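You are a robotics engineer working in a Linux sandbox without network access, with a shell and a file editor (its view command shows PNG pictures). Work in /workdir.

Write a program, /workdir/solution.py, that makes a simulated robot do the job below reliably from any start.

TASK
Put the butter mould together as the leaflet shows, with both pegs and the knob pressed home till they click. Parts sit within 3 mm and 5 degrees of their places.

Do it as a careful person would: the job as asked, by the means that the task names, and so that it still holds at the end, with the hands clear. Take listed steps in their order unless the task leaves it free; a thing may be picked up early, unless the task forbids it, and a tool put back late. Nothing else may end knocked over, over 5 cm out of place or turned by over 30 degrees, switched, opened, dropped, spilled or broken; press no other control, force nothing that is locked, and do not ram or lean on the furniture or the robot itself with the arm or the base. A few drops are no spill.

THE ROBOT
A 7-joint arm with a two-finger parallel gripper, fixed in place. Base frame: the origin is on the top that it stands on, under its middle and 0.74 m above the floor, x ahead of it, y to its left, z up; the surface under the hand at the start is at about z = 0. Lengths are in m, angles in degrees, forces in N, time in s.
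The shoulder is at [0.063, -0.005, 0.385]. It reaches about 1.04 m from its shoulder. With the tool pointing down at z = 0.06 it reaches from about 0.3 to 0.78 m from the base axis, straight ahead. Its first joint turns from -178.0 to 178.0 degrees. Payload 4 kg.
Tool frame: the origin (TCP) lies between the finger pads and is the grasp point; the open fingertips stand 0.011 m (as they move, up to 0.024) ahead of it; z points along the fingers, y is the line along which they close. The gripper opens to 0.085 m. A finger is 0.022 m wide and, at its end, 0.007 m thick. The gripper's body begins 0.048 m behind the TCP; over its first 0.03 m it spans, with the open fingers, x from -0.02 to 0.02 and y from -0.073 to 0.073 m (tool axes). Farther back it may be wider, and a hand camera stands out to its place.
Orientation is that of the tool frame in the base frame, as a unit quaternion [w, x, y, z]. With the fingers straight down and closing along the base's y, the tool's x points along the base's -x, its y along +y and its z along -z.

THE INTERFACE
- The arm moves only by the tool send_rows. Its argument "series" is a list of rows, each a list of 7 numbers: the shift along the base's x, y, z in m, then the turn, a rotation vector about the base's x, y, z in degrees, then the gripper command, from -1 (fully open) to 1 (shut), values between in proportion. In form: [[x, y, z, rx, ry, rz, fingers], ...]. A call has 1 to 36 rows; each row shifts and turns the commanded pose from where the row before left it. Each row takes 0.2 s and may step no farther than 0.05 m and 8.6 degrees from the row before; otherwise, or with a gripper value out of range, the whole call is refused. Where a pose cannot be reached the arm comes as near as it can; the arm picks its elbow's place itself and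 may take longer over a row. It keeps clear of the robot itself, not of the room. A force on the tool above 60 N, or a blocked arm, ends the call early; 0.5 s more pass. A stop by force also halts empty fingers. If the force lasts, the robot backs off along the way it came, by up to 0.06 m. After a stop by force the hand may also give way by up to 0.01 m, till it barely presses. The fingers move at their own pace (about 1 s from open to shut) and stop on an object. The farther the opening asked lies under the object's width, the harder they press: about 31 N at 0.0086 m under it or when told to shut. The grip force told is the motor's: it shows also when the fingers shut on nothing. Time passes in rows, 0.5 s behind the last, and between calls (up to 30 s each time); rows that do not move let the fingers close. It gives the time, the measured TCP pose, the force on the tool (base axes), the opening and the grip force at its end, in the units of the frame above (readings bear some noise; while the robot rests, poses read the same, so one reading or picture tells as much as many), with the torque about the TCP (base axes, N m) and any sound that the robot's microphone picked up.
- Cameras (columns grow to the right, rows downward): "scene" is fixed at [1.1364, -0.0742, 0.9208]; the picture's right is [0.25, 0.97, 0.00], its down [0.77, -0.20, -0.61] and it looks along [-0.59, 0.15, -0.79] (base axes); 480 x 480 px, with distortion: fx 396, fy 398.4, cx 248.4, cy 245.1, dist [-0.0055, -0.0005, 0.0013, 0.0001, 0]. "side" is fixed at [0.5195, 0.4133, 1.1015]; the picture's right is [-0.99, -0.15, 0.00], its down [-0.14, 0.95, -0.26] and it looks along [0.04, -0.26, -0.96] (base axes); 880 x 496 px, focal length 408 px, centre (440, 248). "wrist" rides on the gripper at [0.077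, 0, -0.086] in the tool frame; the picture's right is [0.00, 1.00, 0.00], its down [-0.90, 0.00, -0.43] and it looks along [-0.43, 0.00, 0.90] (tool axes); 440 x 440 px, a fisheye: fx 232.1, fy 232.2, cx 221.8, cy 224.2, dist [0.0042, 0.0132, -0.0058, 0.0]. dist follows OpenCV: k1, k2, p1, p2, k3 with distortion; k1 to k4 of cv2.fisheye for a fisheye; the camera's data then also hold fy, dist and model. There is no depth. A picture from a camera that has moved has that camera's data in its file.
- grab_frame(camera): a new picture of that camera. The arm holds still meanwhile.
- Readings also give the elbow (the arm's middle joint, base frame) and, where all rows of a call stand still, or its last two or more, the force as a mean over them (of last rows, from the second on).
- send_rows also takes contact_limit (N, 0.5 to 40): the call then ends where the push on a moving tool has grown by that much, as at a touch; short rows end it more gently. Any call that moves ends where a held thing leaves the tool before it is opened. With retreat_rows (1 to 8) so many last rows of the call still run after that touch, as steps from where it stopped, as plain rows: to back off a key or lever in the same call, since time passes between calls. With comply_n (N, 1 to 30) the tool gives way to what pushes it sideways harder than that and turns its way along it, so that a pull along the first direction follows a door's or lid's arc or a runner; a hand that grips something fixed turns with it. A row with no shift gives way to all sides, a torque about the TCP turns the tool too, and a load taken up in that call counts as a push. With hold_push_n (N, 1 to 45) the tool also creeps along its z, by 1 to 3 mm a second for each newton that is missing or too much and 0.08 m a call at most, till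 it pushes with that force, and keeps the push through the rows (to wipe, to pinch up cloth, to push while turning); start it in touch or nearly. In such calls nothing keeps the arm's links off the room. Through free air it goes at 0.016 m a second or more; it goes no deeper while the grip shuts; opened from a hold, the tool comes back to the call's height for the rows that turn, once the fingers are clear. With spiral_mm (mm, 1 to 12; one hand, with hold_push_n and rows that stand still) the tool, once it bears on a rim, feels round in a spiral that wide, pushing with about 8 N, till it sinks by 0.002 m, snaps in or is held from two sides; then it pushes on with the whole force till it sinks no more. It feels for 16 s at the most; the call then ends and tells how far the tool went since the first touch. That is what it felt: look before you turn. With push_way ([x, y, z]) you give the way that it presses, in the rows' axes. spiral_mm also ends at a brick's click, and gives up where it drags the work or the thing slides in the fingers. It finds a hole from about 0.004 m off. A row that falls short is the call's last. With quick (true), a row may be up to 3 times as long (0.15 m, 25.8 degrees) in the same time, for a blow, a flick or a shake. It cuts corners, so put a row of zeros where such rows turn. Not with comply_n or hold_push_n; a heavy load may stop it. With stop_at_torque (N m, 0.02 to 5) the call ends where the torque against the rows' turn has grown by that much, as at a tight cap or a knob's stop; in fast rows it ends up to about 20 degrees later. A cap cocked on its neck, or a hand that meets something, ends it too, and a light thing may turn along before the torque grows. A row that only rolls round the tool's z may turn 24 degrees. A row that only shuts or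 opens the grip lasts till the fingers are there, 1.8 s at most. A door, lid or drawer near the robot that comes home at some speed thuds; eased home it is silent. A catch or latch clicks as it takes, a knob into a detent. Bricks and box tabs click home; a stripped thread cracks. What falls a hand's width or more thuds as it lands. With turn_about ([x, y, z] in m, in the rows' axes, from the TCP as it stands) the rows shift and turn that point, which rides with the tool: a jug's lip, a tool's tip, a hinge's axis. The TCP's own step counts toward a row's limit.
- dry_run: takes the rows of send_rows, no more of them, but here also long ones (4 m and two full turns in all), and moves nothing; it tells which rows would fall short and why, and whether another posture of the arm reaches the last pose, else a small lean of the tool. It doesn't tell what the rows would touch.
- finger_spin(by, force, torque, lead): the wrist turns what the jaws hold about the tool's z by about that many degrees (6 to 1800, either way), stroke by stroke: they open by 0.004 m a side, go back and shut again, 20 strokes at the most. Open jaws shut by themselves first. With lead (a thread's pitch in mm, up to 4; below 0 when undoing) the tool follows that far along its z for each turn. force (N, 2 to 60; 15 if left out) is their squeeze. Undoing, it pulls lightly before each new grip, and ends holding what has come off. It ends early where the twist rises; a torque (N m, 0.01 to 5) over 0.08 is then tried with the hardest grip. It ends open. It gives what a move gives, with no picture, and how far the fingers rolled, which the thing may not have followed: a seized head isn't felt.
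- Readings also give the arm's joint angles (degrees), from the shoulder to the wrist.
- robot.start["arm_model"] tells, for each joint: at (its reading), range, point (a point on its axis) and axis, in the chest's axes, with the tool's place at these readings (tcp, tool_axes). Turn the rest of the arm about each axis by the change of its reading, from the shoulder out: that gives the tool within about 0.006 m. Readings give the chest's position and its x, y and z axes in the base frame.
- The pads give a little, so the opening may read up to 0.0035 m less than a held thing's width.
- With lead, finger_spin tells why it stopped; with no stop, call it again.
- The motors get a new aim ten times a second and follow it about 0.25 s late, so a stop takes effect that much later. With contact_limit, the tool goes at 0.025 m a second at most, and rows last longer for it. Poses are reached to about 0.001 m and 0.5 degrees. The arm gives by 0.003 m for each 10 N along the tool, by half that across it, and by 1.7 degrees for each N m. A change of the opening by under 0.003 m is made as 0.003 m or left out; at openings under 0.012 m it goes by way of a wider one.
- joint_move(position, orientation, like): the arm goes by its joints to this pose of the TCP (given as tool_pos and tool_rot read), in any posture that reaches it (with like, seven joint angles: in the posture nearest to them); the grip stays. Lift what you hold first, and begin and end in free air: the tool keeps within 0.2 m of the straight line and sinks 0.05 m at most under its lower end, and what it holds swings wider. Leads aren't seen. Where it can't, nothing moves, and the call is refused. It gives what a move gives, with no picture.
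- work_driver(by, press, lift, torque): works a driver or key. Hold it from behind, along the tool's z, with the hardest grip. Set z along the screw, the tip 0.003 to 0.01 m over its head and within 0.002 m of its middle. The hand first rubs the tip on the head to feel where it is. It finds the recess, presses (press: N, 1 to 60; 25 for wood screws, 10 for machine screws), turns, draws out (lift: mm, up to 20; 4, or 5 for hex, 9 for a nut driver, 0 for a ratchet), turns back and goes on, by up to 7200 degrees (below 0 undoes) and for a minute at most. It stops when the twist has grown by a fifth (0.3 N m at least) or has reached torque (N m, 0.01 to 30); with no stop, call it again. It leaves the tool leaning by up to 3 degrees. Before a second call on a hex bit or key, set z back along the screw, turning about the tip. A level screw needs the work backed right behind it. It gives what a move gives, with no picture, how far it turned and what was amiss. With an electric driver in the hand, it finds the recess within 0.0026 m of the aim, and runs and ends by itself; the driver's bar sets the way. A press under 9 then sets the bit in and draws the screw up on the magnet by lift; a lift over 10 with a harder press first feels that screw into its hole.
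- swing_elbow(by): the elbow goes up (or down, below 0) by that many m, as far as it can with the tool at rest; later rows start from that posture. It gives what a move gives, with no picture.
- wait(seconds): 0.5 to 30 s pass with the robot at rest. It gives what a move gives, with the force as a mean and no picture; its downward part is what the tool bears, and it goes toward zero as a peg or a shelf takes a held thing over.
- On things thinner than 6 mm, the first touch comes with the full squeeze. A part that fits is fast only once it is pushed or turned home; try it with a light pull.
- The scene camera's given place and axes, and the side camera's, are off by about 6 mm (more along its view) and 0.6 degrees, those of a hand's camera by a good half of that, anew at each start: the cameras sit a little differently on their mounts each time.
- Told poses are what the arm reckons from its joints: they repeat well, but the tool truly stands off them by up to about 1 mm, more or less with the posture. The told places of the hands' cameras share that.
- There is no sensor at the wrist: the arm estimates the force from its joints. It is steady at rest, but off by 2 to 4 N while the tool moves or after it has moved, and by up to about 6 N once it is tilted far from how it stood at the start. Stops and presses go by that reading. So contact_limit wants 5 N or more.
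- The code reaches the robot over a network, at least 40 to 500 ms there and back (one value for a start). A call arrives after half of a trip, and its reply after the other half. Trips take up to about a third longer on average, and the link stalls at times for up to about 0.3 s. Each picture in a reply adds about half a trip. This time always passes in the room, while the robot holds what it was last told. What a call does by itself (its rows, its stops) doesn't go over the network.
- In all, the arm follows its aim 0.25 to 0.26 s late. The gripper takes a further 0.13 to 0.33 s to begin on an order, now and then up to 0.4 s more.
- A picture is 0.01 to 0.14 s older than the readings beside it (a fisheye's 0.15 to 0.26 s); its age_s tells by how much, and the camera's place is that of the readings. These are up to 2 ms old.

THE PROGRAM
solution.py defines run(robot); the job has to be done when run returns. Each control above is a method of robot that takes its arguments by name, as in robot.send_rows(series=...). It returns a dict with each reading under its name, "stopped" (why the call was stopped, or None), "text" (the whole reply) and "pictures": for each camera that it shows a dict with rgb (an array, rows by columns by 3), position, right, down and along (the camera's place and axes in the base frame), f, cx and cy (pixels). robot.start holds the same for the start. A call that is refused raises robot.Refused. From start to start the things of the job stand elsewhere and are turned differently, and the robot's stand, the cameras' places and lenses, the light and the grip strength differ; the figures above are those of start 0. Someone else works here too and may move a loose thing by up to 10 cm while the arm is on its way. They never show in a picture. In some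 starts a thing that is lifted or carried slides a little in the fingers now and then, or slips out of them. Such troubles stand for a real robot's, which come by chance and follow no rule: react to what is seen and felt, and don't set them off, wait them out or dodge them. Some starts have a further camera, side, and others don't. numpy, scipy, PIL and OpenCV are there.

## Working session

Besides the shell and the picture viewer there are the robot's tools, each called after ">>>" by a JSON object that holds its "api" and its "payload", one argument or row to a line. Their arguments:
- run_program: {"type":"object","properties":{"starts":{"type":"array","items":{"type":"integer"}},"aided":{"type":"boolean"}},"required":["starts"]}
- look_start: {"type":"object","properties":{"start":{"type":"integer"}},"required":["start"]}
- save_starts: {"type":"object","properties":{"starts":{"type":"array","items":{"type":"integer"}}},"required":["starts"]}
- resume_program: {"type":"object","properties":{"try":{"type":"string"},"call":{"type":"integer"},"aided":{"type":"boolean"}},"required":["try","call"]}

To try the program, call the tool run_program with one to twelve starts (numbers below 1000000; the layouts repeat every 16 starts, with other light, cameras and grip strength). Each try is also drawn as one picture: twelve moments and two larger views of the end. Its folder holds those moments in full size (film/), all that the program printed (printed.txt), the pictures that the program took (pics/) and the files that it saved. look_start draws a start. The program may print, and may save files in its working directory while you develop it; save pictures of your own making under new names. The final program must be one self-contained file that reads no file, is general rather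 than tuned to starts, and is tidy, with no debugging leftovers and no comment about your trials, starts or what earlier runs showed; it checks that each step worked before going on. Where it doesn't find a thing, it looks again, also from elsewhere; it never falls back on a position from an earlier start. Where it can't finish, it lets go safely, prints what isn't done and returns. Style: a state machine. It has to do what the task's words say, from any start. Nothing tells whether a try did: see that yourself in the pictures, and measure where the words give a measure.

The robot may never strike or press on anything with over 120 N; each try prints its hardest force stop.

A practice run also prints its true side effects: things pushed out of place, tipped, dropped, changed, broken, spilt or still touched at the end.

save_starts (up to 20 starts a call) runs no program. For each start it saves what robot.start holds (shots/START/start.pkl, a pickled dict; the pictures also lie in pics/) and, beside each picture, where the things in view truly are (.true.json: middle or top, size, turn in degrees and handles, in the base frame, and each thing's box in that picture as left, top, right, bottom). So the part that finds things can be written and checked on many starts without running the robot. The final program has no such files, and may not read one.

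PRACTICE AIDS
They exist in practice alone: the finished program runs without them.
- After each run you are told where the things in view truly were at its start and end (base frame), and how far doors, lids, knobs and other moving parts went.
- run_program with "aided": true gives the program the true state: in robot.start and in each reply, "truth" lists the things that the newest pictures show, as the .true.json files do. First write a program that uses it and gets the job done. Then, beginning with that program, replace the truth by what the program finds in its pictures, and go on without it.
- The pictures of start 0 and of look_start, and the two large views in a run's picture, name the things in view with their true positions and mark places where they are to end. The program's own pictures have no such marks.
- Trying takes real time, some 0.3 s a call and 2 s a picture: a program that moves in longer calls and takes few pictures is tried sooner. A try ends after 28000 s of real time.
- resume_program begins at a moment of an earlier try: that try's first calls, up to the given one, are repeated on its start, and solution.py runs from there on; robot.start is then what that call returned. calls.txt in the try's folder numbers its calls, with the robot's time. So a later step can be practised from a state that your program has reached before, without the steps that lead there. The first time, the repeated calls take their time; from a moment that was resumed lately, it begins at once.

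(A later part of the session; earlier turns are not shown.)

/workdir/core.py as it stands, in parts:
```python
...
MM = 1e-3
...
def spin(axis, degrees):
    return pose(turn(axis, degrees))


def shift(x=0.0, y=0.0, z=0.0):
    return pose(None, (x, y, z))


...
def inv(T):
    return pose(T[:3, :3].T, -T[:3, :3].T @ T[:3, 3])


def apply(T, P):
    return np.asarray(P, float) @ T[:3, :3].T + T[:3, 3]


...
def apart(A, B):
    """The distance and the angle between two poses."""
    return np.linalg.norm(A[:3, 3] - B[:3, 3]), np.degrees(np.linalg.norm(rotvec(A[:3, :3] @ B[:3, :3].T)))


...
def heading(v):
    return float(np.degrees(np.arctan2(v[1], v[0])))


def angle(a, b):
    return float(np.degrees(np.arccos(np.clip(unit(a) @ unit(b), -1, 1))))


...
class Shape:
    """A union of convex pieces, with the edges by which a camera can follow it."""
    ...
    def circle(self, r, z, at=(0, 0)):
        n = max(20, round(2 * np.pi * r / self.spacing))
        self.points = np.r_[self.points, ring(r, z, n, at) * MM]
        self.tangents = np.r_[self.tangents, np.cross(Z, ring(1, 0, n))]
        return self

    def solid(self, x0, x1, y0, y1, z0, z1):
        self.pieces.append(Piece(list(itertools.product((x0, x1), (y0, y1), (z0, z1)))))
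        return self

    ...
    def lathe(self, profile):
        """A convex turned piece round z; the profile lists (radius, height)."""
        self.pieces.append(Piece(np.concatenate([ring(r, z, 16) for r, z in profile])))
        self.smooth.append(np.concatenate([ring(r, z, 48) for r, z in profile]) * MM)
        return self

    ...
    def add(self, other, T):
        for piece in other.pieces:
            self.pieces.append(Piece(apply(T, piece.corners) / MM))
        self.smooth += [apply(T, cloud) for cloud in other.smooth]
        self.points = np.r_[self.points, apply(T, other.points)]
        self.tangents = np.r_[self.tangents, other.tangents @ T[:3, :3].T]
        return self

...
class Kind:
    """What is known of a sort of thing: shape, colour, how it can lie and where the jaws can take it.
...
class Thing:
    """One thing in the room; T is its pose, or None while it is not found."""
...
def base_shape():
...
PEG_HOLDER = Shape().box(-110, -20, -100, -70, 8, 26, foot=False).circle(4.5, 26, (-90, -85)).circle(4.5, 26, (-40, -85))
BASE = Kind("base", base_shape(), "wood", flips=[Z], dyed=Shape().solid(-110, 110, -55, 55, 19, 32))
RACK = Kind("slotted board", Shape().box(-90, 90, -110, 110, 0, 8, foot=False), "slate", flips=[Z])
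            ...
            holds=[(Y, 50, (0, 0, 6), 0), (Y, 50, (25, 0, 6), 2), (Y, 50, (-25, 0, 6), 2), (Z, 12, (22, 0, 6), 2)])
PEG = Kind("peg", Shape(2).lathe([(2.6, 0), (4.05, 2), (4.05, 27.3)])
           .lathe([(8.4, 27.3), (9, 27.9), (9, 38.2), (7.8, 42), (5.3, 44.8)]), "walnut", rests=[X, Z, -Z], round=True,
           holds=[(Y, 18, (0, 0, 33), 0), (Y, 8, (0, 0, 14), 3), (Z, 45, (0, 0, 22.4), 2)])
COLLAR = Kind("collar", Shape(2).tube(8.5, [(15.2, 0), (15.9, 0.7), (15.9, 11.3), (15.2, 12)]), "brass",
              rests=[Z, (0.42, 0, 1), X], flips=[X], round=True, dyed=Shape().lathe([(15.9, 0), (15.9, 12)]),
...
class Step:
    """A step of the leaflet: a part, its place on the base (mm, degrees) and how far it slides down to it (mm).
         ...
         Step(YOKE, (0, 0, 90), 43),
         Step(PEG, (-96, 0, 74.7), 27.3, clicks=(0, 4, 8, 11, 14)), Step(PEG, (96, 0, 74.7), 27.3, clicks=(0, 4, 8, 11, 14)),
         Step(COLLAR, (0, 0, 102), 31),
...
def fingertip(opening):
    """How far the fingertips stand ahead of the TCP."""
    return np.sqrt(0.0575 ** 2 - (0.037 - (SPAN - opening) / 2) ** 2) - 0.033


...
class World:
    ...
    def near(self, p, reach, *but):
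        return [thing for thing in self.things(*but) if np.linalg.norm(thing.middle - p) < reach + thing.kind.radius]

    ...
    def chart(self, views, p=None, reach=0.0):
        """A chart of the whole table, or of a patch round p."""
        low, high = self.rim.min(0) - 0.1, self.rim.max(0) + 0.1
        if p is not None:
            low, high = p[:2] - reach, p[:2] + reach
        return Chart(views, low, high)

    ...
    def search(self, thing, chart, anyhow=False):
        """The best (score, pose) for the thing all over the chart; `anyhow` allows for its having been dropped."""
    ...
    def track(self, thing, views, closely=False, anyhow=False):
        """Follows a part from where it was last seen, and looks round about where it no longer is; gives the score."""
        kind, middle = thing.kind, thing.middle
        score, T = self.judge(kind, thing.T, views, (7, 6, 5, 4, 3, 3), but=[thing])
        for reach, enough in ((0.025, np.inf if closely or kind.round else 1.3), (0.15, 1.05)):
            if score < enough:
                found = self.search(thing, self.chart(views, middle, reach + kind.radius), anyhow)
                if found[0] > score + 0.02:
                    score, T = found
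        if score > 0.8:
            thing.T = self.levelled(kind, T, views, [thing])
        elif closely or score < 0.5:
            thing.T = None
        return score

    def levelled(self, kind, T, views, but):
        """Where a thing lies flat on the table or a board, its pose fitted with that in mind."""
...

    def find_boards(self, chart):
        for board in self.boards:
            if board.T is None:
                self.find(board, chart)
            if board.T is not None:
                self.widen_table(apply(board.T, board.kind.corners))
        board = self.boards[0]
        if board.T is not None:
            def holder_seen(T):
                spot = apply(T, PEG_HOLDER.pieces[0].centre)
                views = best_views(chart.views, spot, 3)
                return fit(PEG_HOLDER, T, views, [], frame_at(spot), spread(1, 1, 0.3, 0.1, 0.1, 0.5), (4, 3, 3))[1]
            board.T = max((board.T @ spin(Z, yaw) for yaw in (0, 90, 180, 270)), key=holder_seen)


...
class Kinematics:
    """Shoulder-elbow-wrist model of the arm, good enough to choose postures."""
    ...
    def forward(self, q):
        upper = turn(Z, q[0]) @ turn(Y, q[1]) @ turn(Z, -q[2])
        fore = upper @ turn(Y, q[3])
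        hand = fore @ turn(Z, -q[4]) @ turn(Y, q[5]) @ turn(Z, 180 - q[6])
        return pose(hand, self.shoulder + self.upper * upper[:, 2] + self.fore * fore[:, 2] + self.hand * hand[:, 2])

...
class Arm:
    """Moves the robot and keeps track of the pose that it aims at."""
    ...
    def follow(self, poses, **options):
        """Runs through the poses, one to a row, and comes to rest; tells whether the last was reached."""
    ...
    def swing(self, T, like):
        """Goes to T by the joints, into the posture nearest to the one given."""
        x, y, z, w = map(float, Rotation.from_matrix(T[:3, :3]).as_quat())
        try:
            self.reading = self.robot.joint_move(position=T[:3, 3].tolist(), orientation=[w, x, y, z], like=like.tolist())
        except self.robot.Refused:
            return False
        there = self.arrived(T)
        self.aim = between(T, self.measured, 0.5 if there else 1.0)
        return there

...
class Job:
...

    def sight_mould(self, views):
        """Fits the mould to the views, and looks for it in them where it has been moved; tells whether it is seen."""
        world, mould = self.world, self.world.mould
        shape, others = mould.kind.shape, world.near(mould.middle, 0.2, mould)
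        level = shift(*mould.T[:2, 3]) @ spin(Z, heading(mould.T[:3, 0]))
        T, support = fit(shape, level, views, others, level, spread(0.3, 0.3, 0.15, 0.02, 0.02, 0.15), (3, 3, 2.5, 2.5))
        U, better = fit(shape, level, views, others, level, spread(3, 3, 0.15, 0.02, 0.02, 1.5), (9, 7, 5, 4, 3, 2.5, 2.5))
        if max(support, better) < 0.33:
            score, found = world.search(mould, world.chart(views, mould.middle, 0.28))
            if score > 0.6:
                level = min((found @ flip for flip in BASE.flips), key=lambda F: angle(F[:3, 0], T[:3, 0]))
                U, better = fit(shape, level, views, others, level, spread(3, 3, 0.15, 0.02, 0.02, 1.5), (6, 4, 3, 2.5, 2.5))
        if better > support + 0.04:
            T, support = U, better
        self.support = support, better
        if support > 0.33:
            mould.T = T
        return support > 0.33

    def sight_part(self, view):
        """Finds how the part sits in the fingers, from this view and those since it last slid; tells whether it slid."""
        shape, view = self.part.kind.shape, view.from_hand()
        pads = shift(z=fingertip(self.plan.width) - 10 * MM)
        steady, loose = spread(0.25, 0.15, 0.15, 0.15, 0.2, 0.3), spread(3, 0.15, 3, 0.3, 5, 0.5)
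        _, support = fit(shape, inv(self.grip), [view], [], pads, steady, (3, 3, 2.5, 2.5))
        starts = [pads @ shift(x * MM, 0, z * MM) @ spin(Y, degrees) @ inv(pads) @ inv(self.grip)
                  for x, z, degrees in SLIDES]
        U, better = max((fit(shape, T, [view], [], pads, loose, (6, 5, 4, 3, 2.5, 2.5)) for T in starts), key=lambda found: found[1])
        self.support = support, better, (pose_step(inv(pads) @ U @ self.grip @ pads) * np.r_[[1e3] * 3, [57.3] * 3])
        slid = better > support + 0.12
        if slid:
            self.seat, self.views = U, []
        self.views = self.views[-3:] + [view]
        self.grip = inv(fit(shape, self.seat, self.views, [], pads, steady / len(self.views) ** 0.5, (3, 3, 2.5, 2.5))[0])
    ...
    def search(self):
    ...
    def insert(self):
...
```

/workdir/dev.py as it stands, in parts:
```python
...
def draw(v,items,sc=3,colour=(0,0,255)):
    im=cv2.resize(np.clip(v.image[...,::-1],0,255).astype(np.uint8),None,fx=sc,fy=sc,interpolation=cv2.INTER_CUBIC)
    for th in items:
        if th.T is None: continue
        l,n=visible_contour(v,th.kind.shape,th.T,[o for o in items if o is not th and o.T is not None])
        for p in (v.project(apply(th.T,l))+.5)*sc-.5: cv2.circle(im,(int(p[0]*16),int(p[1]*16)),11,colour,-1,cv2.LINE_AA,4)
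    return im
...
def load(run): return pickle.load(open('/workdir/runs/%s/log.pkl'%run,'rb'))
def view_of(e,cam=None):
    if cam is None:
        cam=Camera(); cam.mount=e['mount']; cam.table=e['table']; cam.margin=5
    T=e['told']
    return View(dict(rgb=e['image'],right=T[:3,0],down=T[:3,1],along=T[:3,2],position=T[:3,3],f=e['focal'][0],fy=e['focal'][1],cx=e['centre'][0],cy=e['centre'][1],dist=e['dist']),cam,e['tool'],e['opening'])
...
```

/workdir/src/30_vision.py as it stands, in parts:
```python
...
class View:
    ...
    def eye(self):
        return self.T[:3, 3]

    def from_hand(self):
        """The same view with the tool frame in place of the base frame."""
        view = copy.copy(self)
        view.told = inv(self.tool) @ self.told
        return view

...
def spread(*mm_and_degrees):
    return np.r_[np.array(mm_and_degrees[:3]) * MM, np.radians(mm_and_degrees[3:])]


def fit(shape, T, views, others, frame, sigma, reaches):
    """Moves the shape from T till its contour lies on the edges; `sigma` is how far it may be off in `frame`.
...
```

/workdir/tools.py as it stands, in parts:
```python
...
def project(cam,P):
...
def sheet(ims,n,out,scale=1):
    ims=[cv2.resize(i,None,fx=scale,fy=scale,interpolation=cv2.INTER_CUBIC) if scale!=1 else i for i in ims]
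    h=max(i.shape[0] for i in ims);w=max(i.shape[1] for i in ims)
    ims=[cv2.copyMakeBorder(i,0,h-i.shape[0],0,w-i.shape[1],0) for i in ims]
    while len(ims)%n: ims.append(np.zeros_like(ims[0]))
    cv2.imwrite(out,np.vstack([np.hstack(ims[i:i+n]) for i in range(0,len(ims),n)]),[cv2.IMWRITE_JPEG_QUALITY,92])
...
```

View /workdir/v/a.jpg

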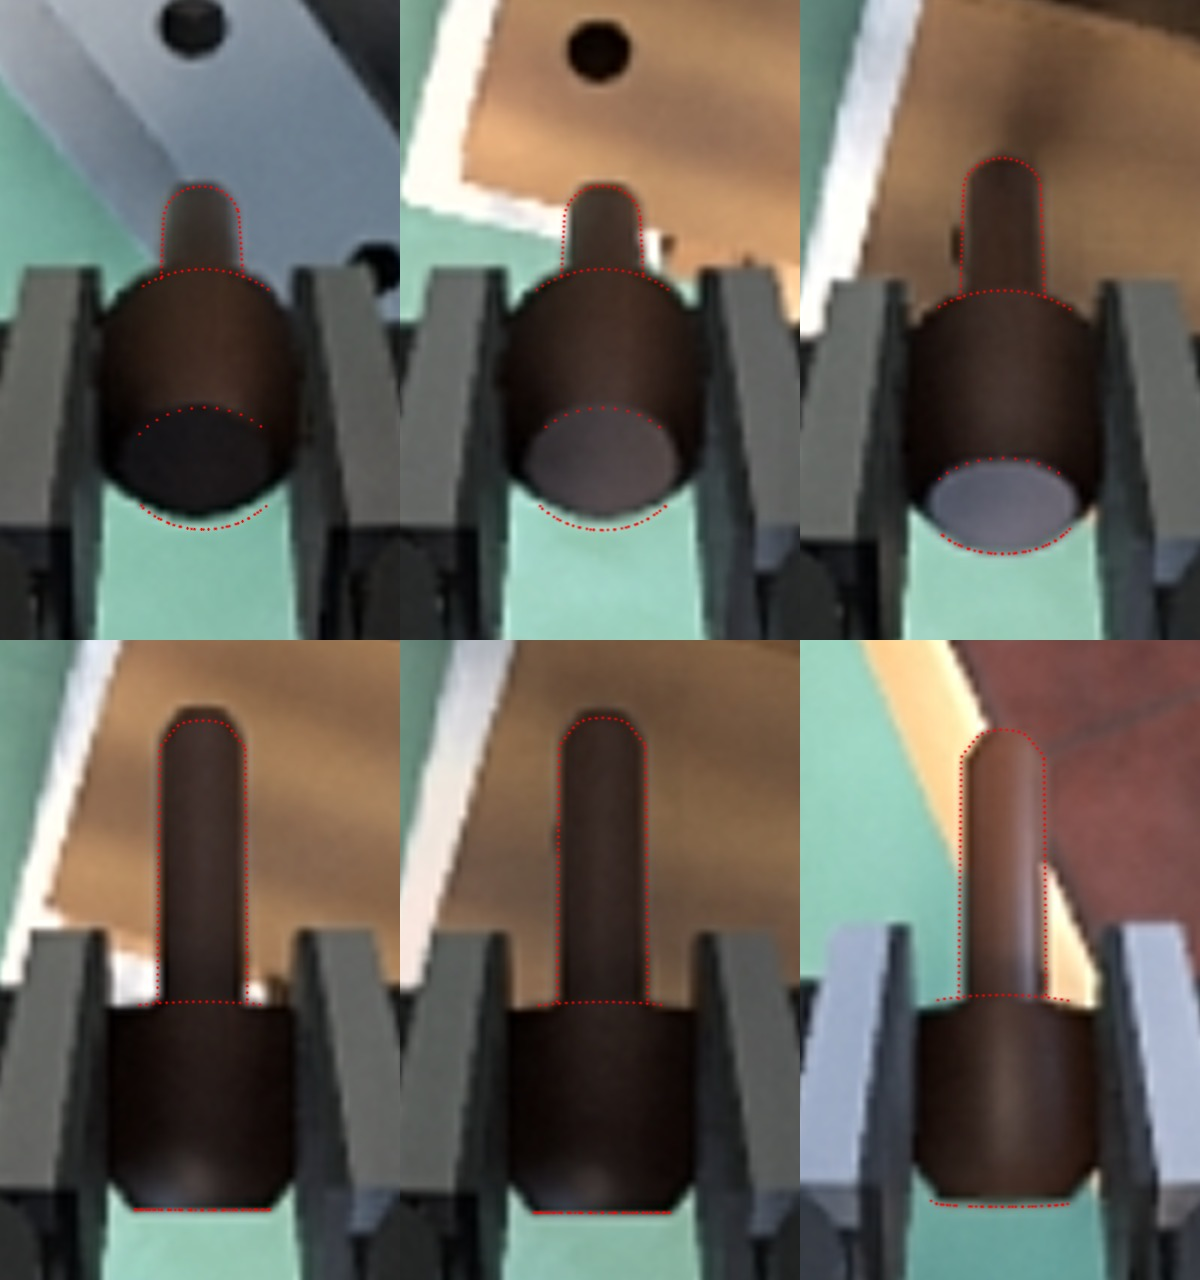

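```bash
cd /workdir && grep -h -A12 '"yoke peg"' shots/0/pics/*scene.true.json | tr -d ' \n' | cut -c1-600; echo; cat > t13.py <<'E'
from dev import *
import tools
from scipy.optimize import minimize
L=load('014_start11')+load('013_start11')
def mk(p,sp=1):
    rt,zt,zs,zc,rc,top=p
    return Shape(sp).lathe([(rt, 0), (4.0, zt), (4.0, zs)]).lathe([(9, zs), (9, zc), (rc, top)]).circle(rc,top)
pads=shift(z=fingertip(.018)-10*MM)
cases=[]
for n in (73,74,90,91,92):
    e=L[n]; print(n,e['state'],e['part']); v=view_of(e).from_hand(); cases.append((v,inv(e['plan_grip']),e))
def cost(p,show=False):
    sh=mk(p); c=0; ims=[]
    for v,T,e in cases:
        T,s=fit(sh,T,[v],[],pads,spread(.2,.2,.2,.2,.2,.2),(4,3,2.5,2.5)); c+=s
        if show:
            w=copy.copy(v); w.image=e['image'].astype(np.float32); k=Kind('p',sh,'walnut')
            im=draw(w,[Thing(k,T)],6); q=v.project(apply(T,k.middle))*6; ims.append(cv2.getRectSubPix(im,(300,640),(float(q[0]),float(q[1]))))
    if show: tools.sheet(ims,5,'/workdir/v/a.jpg',1)
    return -c/len(cases)
p=np.array([2.4,2.5,28,41,6,44.5])
for it in range(3):
    for i in range(6):
        p=min((p+d*np.eye(6)[i] for d in (-1,-.5,-.25,0,.25,.5,1)),key=cost)
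    print(p,cost(p))
cost(p,True)
E
python t13.py
```

```text
{"time_s":0.0,"things":[{"name":"buttermouldbase","centre":[0.516,0.092,0.045],"size":[0.24,0.15,0.09],"yaw":135.0,"tilt":0,"foot_top_z":[0.0,0.09],"box":[203,219,292,311]},{"name":"longside","centre":[0.676,-0.13,0.04],"size":[0.15,0.012,0.064],"yaw":134.0,"tilt":0,"foot_top_z":[0.008,0.072],"box":[153,298,198,361]},{"name":"shortend","centre":[0.753,-0.055,0.037],"size":[0.104,0.012,0.058],"yaw":134.0,"tilt":0,"foot_top_z":[0.008,0.066],"box":[198,327,228,376]},{"name":"longside","centre":[0.714,-0.093,0.04],"size":[0.15,0.012,0.064],"yaw":134.0,"tilt":0,"foot_top_z":[0.008,0.072],"box":[172

73 lift peg
74 align peg
90 lift peg
91 align peg
92 align peg
[ 2.65  2.75 27.75 40.    6.   44.  ] -0.5779190071351097
[ 2.9   2.75 27.5  39.75  6.   44.  ] -0.600156337346217
[ 3.15  3.75 27.5  39.75  6.   44.  ] -0.616614204587243
```

View /workdir/v/a.jpg

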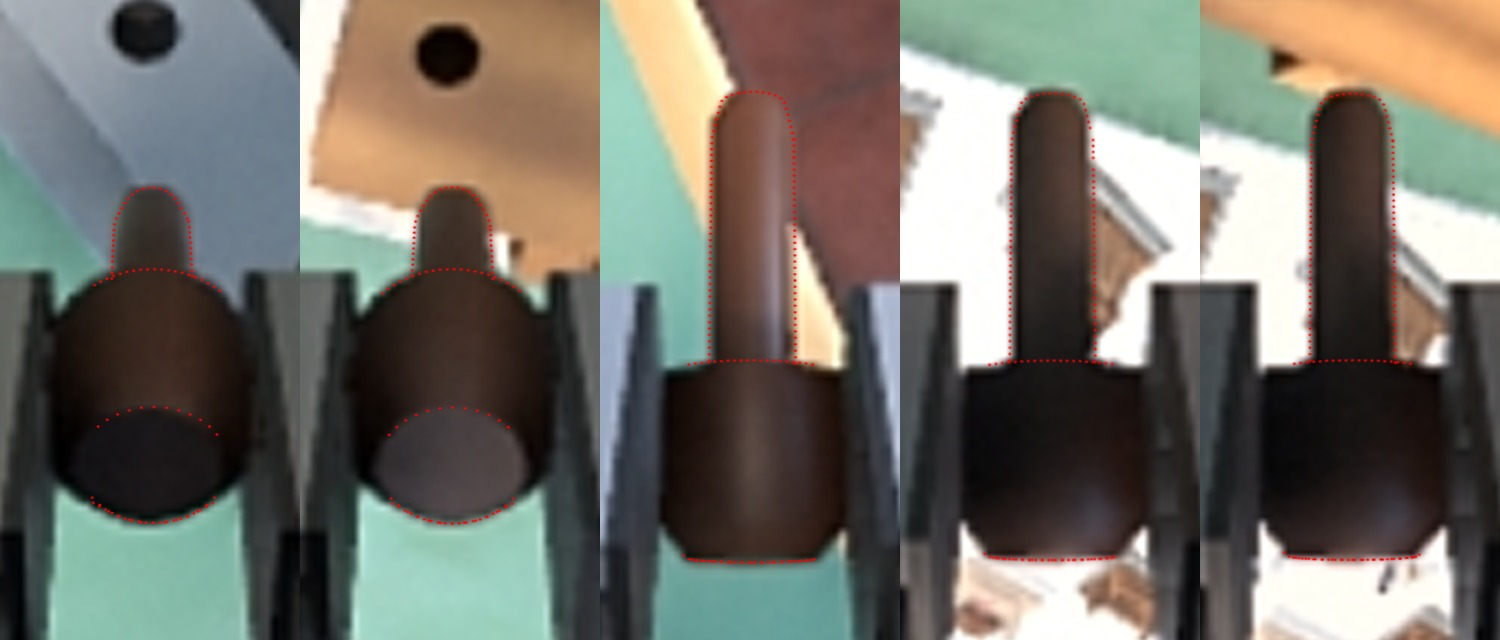

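```bash
cd /workdir && python - <<'E'
import json,glob
for n in (0,1,15):
    for f in glob.glob('shots/%d/pics/*scene.true.json'%n):
        for t in json.load(open(f))['things']:
            if t['name'] in('yoke peg','plunger knob','stop collar','plunger'): print(n,{k:v for k,v in t.items() if k!='box'})
E
cat runs/014_start11/printed.txt | head -30; ls runs/014_start11 | grep -v ^o
```

```text
0 {'name': 'plunger', 'centre': [0.299, 0.366, 0.052], 'size': [0.099, 0.051, 0.087], 'yaw': 135.0, 'tilt': 0, 'foot_top_z': [0.008, 0.095]}
0 {'name': 'stop collar', 'centre': [0.471, 0.376, 0.011], 'size': [0.032, 0.032, 0.012], 'yaw': -61.0, 'tilt': 21, 'foot_top_z': [-0.002, 0.024]}
0 {'name': 'yoke peg', 'centre': [0.467, 0.318, 0.031], 'size': [0.018, 0.018, 0.045], 'yaw': 135.0, 'tilt': 0, 'foot_top_z': [0.008, 0.053]}
0 {'name': 'yoke peg', 'centre': [0.422, 0.432, 0.009], 'size': [0.018, 0.018, 0.045], 'yaw': -47.0, 'tilt': 90, 'foot_top_z': [0.0, 0.018]}
0 {'name': 'plunger knob', 'centre': [0.311, 0.436, 0.023], 'size': [0.036, 0.036, 0.029], 'yaw': -40.0, 'tilt': 0, 'foot_top_z': [0.008, 0.037]}
1 {'name': 'plunger', 'centre': [0.267, 0.439, 0.05], 'size': [0.099, 0.051, 0.087], 'yaw': -37.0, 'tilt': 8, 'foot_top_z': [0.0, 0.1]}
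1 {'name': 'stop collar', 'centre': [0.354, 0.378, 0.014], 'size': [0.032, 0.032, 0.012], 'yaw': -114.0, 'tilt': 0, 'foot_top_z': [0.008, 0.02]}
1 {'name': 'yoke peg', 'centre': [0.443, 0.458, 0.009], 'size': [0.018, 0.018, 0.045], 'yaw': -146.0, 'tilt': 90, 'foot_top_z': [-0.004, 0.022]}
1 {'name': 'yoke peg', 'centre': [0.485, 0.347, 0.017], 'size': [0.018, 0.018, 0.045], 'yaw': -2.0, 'tilt': 90, 'foot_top_z': [0.008, 0.026]}
1 {'name': 'plunger knob', 'centre': [0.362, 0.495, 0.015], 'size': [0.036, 0.036, 0.029], 'yaw': -65.0, 'tilt': 0, 'foot_top_z': [0.0, 0.029]}
15 {'name': 'plunger', 'centre': [0.156, 0.468, 0.044], 'size': [0.099, 0.051, 0.087], 'yaw': 29.0, 'tilt': 0, 'foot_top_z': [0.0, 0.087]}
15 {'name': 'stop collar', 'centre': [0.336, 0.356, 0.014], 'size': [0.032, 0.032, 0.012], 'yaw': 41.0, 'tilt': 0, 'foot_top_z': [0.008, 0.02]}
15 {'name': 'yoke peg', 'centre': [0.218, 0.291, 0.017], 'size': [0.018, 0.018, 0.045], 'yaw': 132.0, 'tilt': 90, 'foot_top_z': [0.008, 0.026]}
15 {'name': 'yoke peg', 'centre': [0.258, 0.332, 0.017], 'size': [0.018, 0.018, 0.045], 'yaw': 20.0, 'tilt': 90, 'foot_top_z': [0.008, 0.026]}
15 {'name': 'plunger knob', 'centre': [0.239, 0.479, 0.018], 'size': [0.036, 0.036, 0.029], 'yaw': 41.0, 'tilt': 90, 'foot_top_z': [-0.003, 0.039]}
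press -0.7 False -1.1 False Not done: peg, collar, knob
| | | | lay_down locate plan_grip approach grasp lift carry | | | | align insert align insert align insert | align insert align insert align insert align insert align insert align insert align insert align insert align insert align insert align insert align insert align insert give_up t1834
calls.txt
film
film.png
log.pkl
log.txt
pics
printed.txt
solution.py
```

```bash
cd /workdir && python - <<'E'
s=open('src/20_parts.py').read()
a=s.index('PEG = Kind("peg"'); b=s.index('COLLAR = Kind')
s=s[:a]+'''PEG = Kind("peg", Shape(1.5).lathe([(2.6, 0), (4, 2.5), (4, 27.8)]).lathe([(9, 27.8), (9, 40.2), (6, 44.4)]).circle(6, 44.4),
           "walnut", rests=[X, Z, -Z], round=True,
           holds=[(Y, 18, (0, 0, 34), 0), (Y, 8, (0, 0, 14), 3), (Z, 45, (0, 0, 22.2), 2)])
'''+s[b:]
s=s.replace('''Step(PEG, (-96, 0, 74.7), 27.3, clicks=(0, 4, 8, 11, 14)), Step(PEG, (96, 0, 74.7), 27.3, clicks=(0, 4, 8, 11, 14)),''','''Step(PEG, (-96, 0, 74.2), 27.8, clicks=(0, 4, 8, 11, 14)),
         Step(PEG, (96, 0, 74.2), 27.8, clicks=(0, 4, 8, 11, 14)),''')
open('src/20_parts.py','w').write(s)

s=open('src/35_world.py').read()
s=s.replace('''        elif closely or score < 0.5:
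            thing.T = None
        return score''','''        return score''')
s=s.replace('''"""Follows a part from where it was last seen, and looks round about where it no longer is; gives the score."""''','''"""Follows a part from where it was last seen, and looks round about if it is no longer there; tells if it is seen."""''')
s=s.replace('''            thing.T = self.levelled(kind, T, views, [thing])
        return score''','''            thing.T = self.levelled(kind, T, views, [thing])
        return score > 0.8''')
s=s.replace('''    def find_boards(self, chart):''','''    def sight_mould(self, views):
        """Fits the mould to the views, and looks for it in them if it has been moved; tells whether it is seen."""
        mould = self.mould
        shape, others = mould.kind.shape, self.near(mould.middle, 0.2, mould)
        steady, loose = spread(0.3, 0.3, 0.15, 0.02, 0.02, 0.15), spread(3, 3, 0.15, 0.02, 0.02, 1.5)
        level = shift(*mould.T[:2, 3]) @ spin(Z, heading(mould.T[:3, 0]))
        T, support = fit(shape, level, views, others, level, steady, (3, 3, 2.5, 2.5))
        U, better = fit(shape, level, views, others, level, loose, (9, 7, 5, 4, 3, 2.5, 2.5))
        if max(support, better) < 0.33:
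            score, found = self.search(mould, self.chart(views, mould.middle, 0.28))
            if score > 0.6:
                level = min((found @ flip for flip in BASE.flips), key=lambda F: angle(F[:3, 0], T[:3, 0]))
                U, better = fit(shape, level, views, others, level, loose, (6, 4, 3, 2.5, 2.5))
        if better > support + 0.04:
            T, support = U, better
        if support > 0.33:
            mould.T = T
        return support > 0.33

    def astray(self, step, T):
        """By how many m and degrees a part at T is off its place."""
        kind, goal = step.kind, self.mould.T @ step.T
        distance = np.linalg.norm(apply(T, kind.middle) - apply(goal, kind.middle))
        return distance, min(angle(T[:3, 2], (goal @ flip)[:3, 2]) if kind.round else apart(T, goal @ flip)[1]
                             for flip in kind.flips)

    def build_in(self, part, step):
        """Makes a part that sits in its place one with the mould."""
        self.loose.remove(part)
        shape = copy.deepcopy(self.mould.kind.shape).add(step.kind.shape, step.T)
        self.mould.kind = Kind("mould", shape, BASE.colour, flips=[Z], dyed=PLINTH)

    def find_boards(self, chart):''')
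open('src/35_world.py','w').write(s)

s=open('src/20_parts.py').read()
s=s.replace('''BASE = Kind("base", base_shape(), "wood", flips=[Z], dyed=Shape().solid(-110, 110, -55, 55, 19, 32))''','''PLINTH = Shape().solid(-110, 110, -55, 55, 19, 32)
BASE = Kind("base", base_shape(), "wood", flips=[Z], dyed=PLINTH)''')
open('src/20_parts.py','w').write(s)

s=open('src/40_arm.py').read()
s=s.replace('''        except self.robot.Refused:
            return False
''','''        except self.robot.Refused:
            first = self.joints
            n = int(np.abs(like - first).sum() / 4) + 1
            return self.follow([self.kinematics.forward(first + (like - first) * k / n) for k in range(1, n)] + [T])
''')
open('src/40_arm.py','w').write(s)
E
grep -n "def swing" -A16 src/40_arm.py; python - <<'E'
import sys; sys.path.insert(0,'/workdir')
import pickle
from core import *
s=pickle.load(open('/workdir/shots/0/start.pkl','rb'))
K=Kinematics(s); a=Arm.__new__(Arm); a.reading=s
print(apart(K.forward(a.joints),a.measured)); print(s.keys())
E
```

```text
116:    def swing(self, T, like):
117-        """Goes to T by the joints, into the posture nearest to the one given."""
118-        x, y, z, w = map(float, Rotation.from_matrix(T[:3, :3]).as_quat())
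119-        try:
120-            self.reading = self.robot.joint_move(position=T[:3, 3].tolist(), orientation=[w, x, y, z], like=like.tolist())
121-        except self.robot.Refused:
122-            first = self.joints
123-            n = int(np.abs(like - first).sum() / 4) + 1
124-            return self.follow([self.kinematics.forward(first + (like - first) * k / n) for k in range(1, n)] + [T])
125-        there = self.arrived(T)
126-        self.aim = between(T, self.measured, 0.5 if there else 1.0)
127-        return there
128-
129-    def jaws(self, opening):
130-        self.grip = float(np.clip(1 - 2 * opening / SPAN, -1, 1))
131-        self.send([np.zeros(6)])
(np.float64(0.010508824189334784), np.float64(0.14169768930460172))
dict_keys(['stopped', 'text', 'time_s', 'tool_pos', 'tool_rot', 'contact_force', 'torque', 'gripper_width', 'grasp_force', 'joint angles', 'elbow', 'chest position', 'chest axes', 'pictures', 'arm_model'])
```

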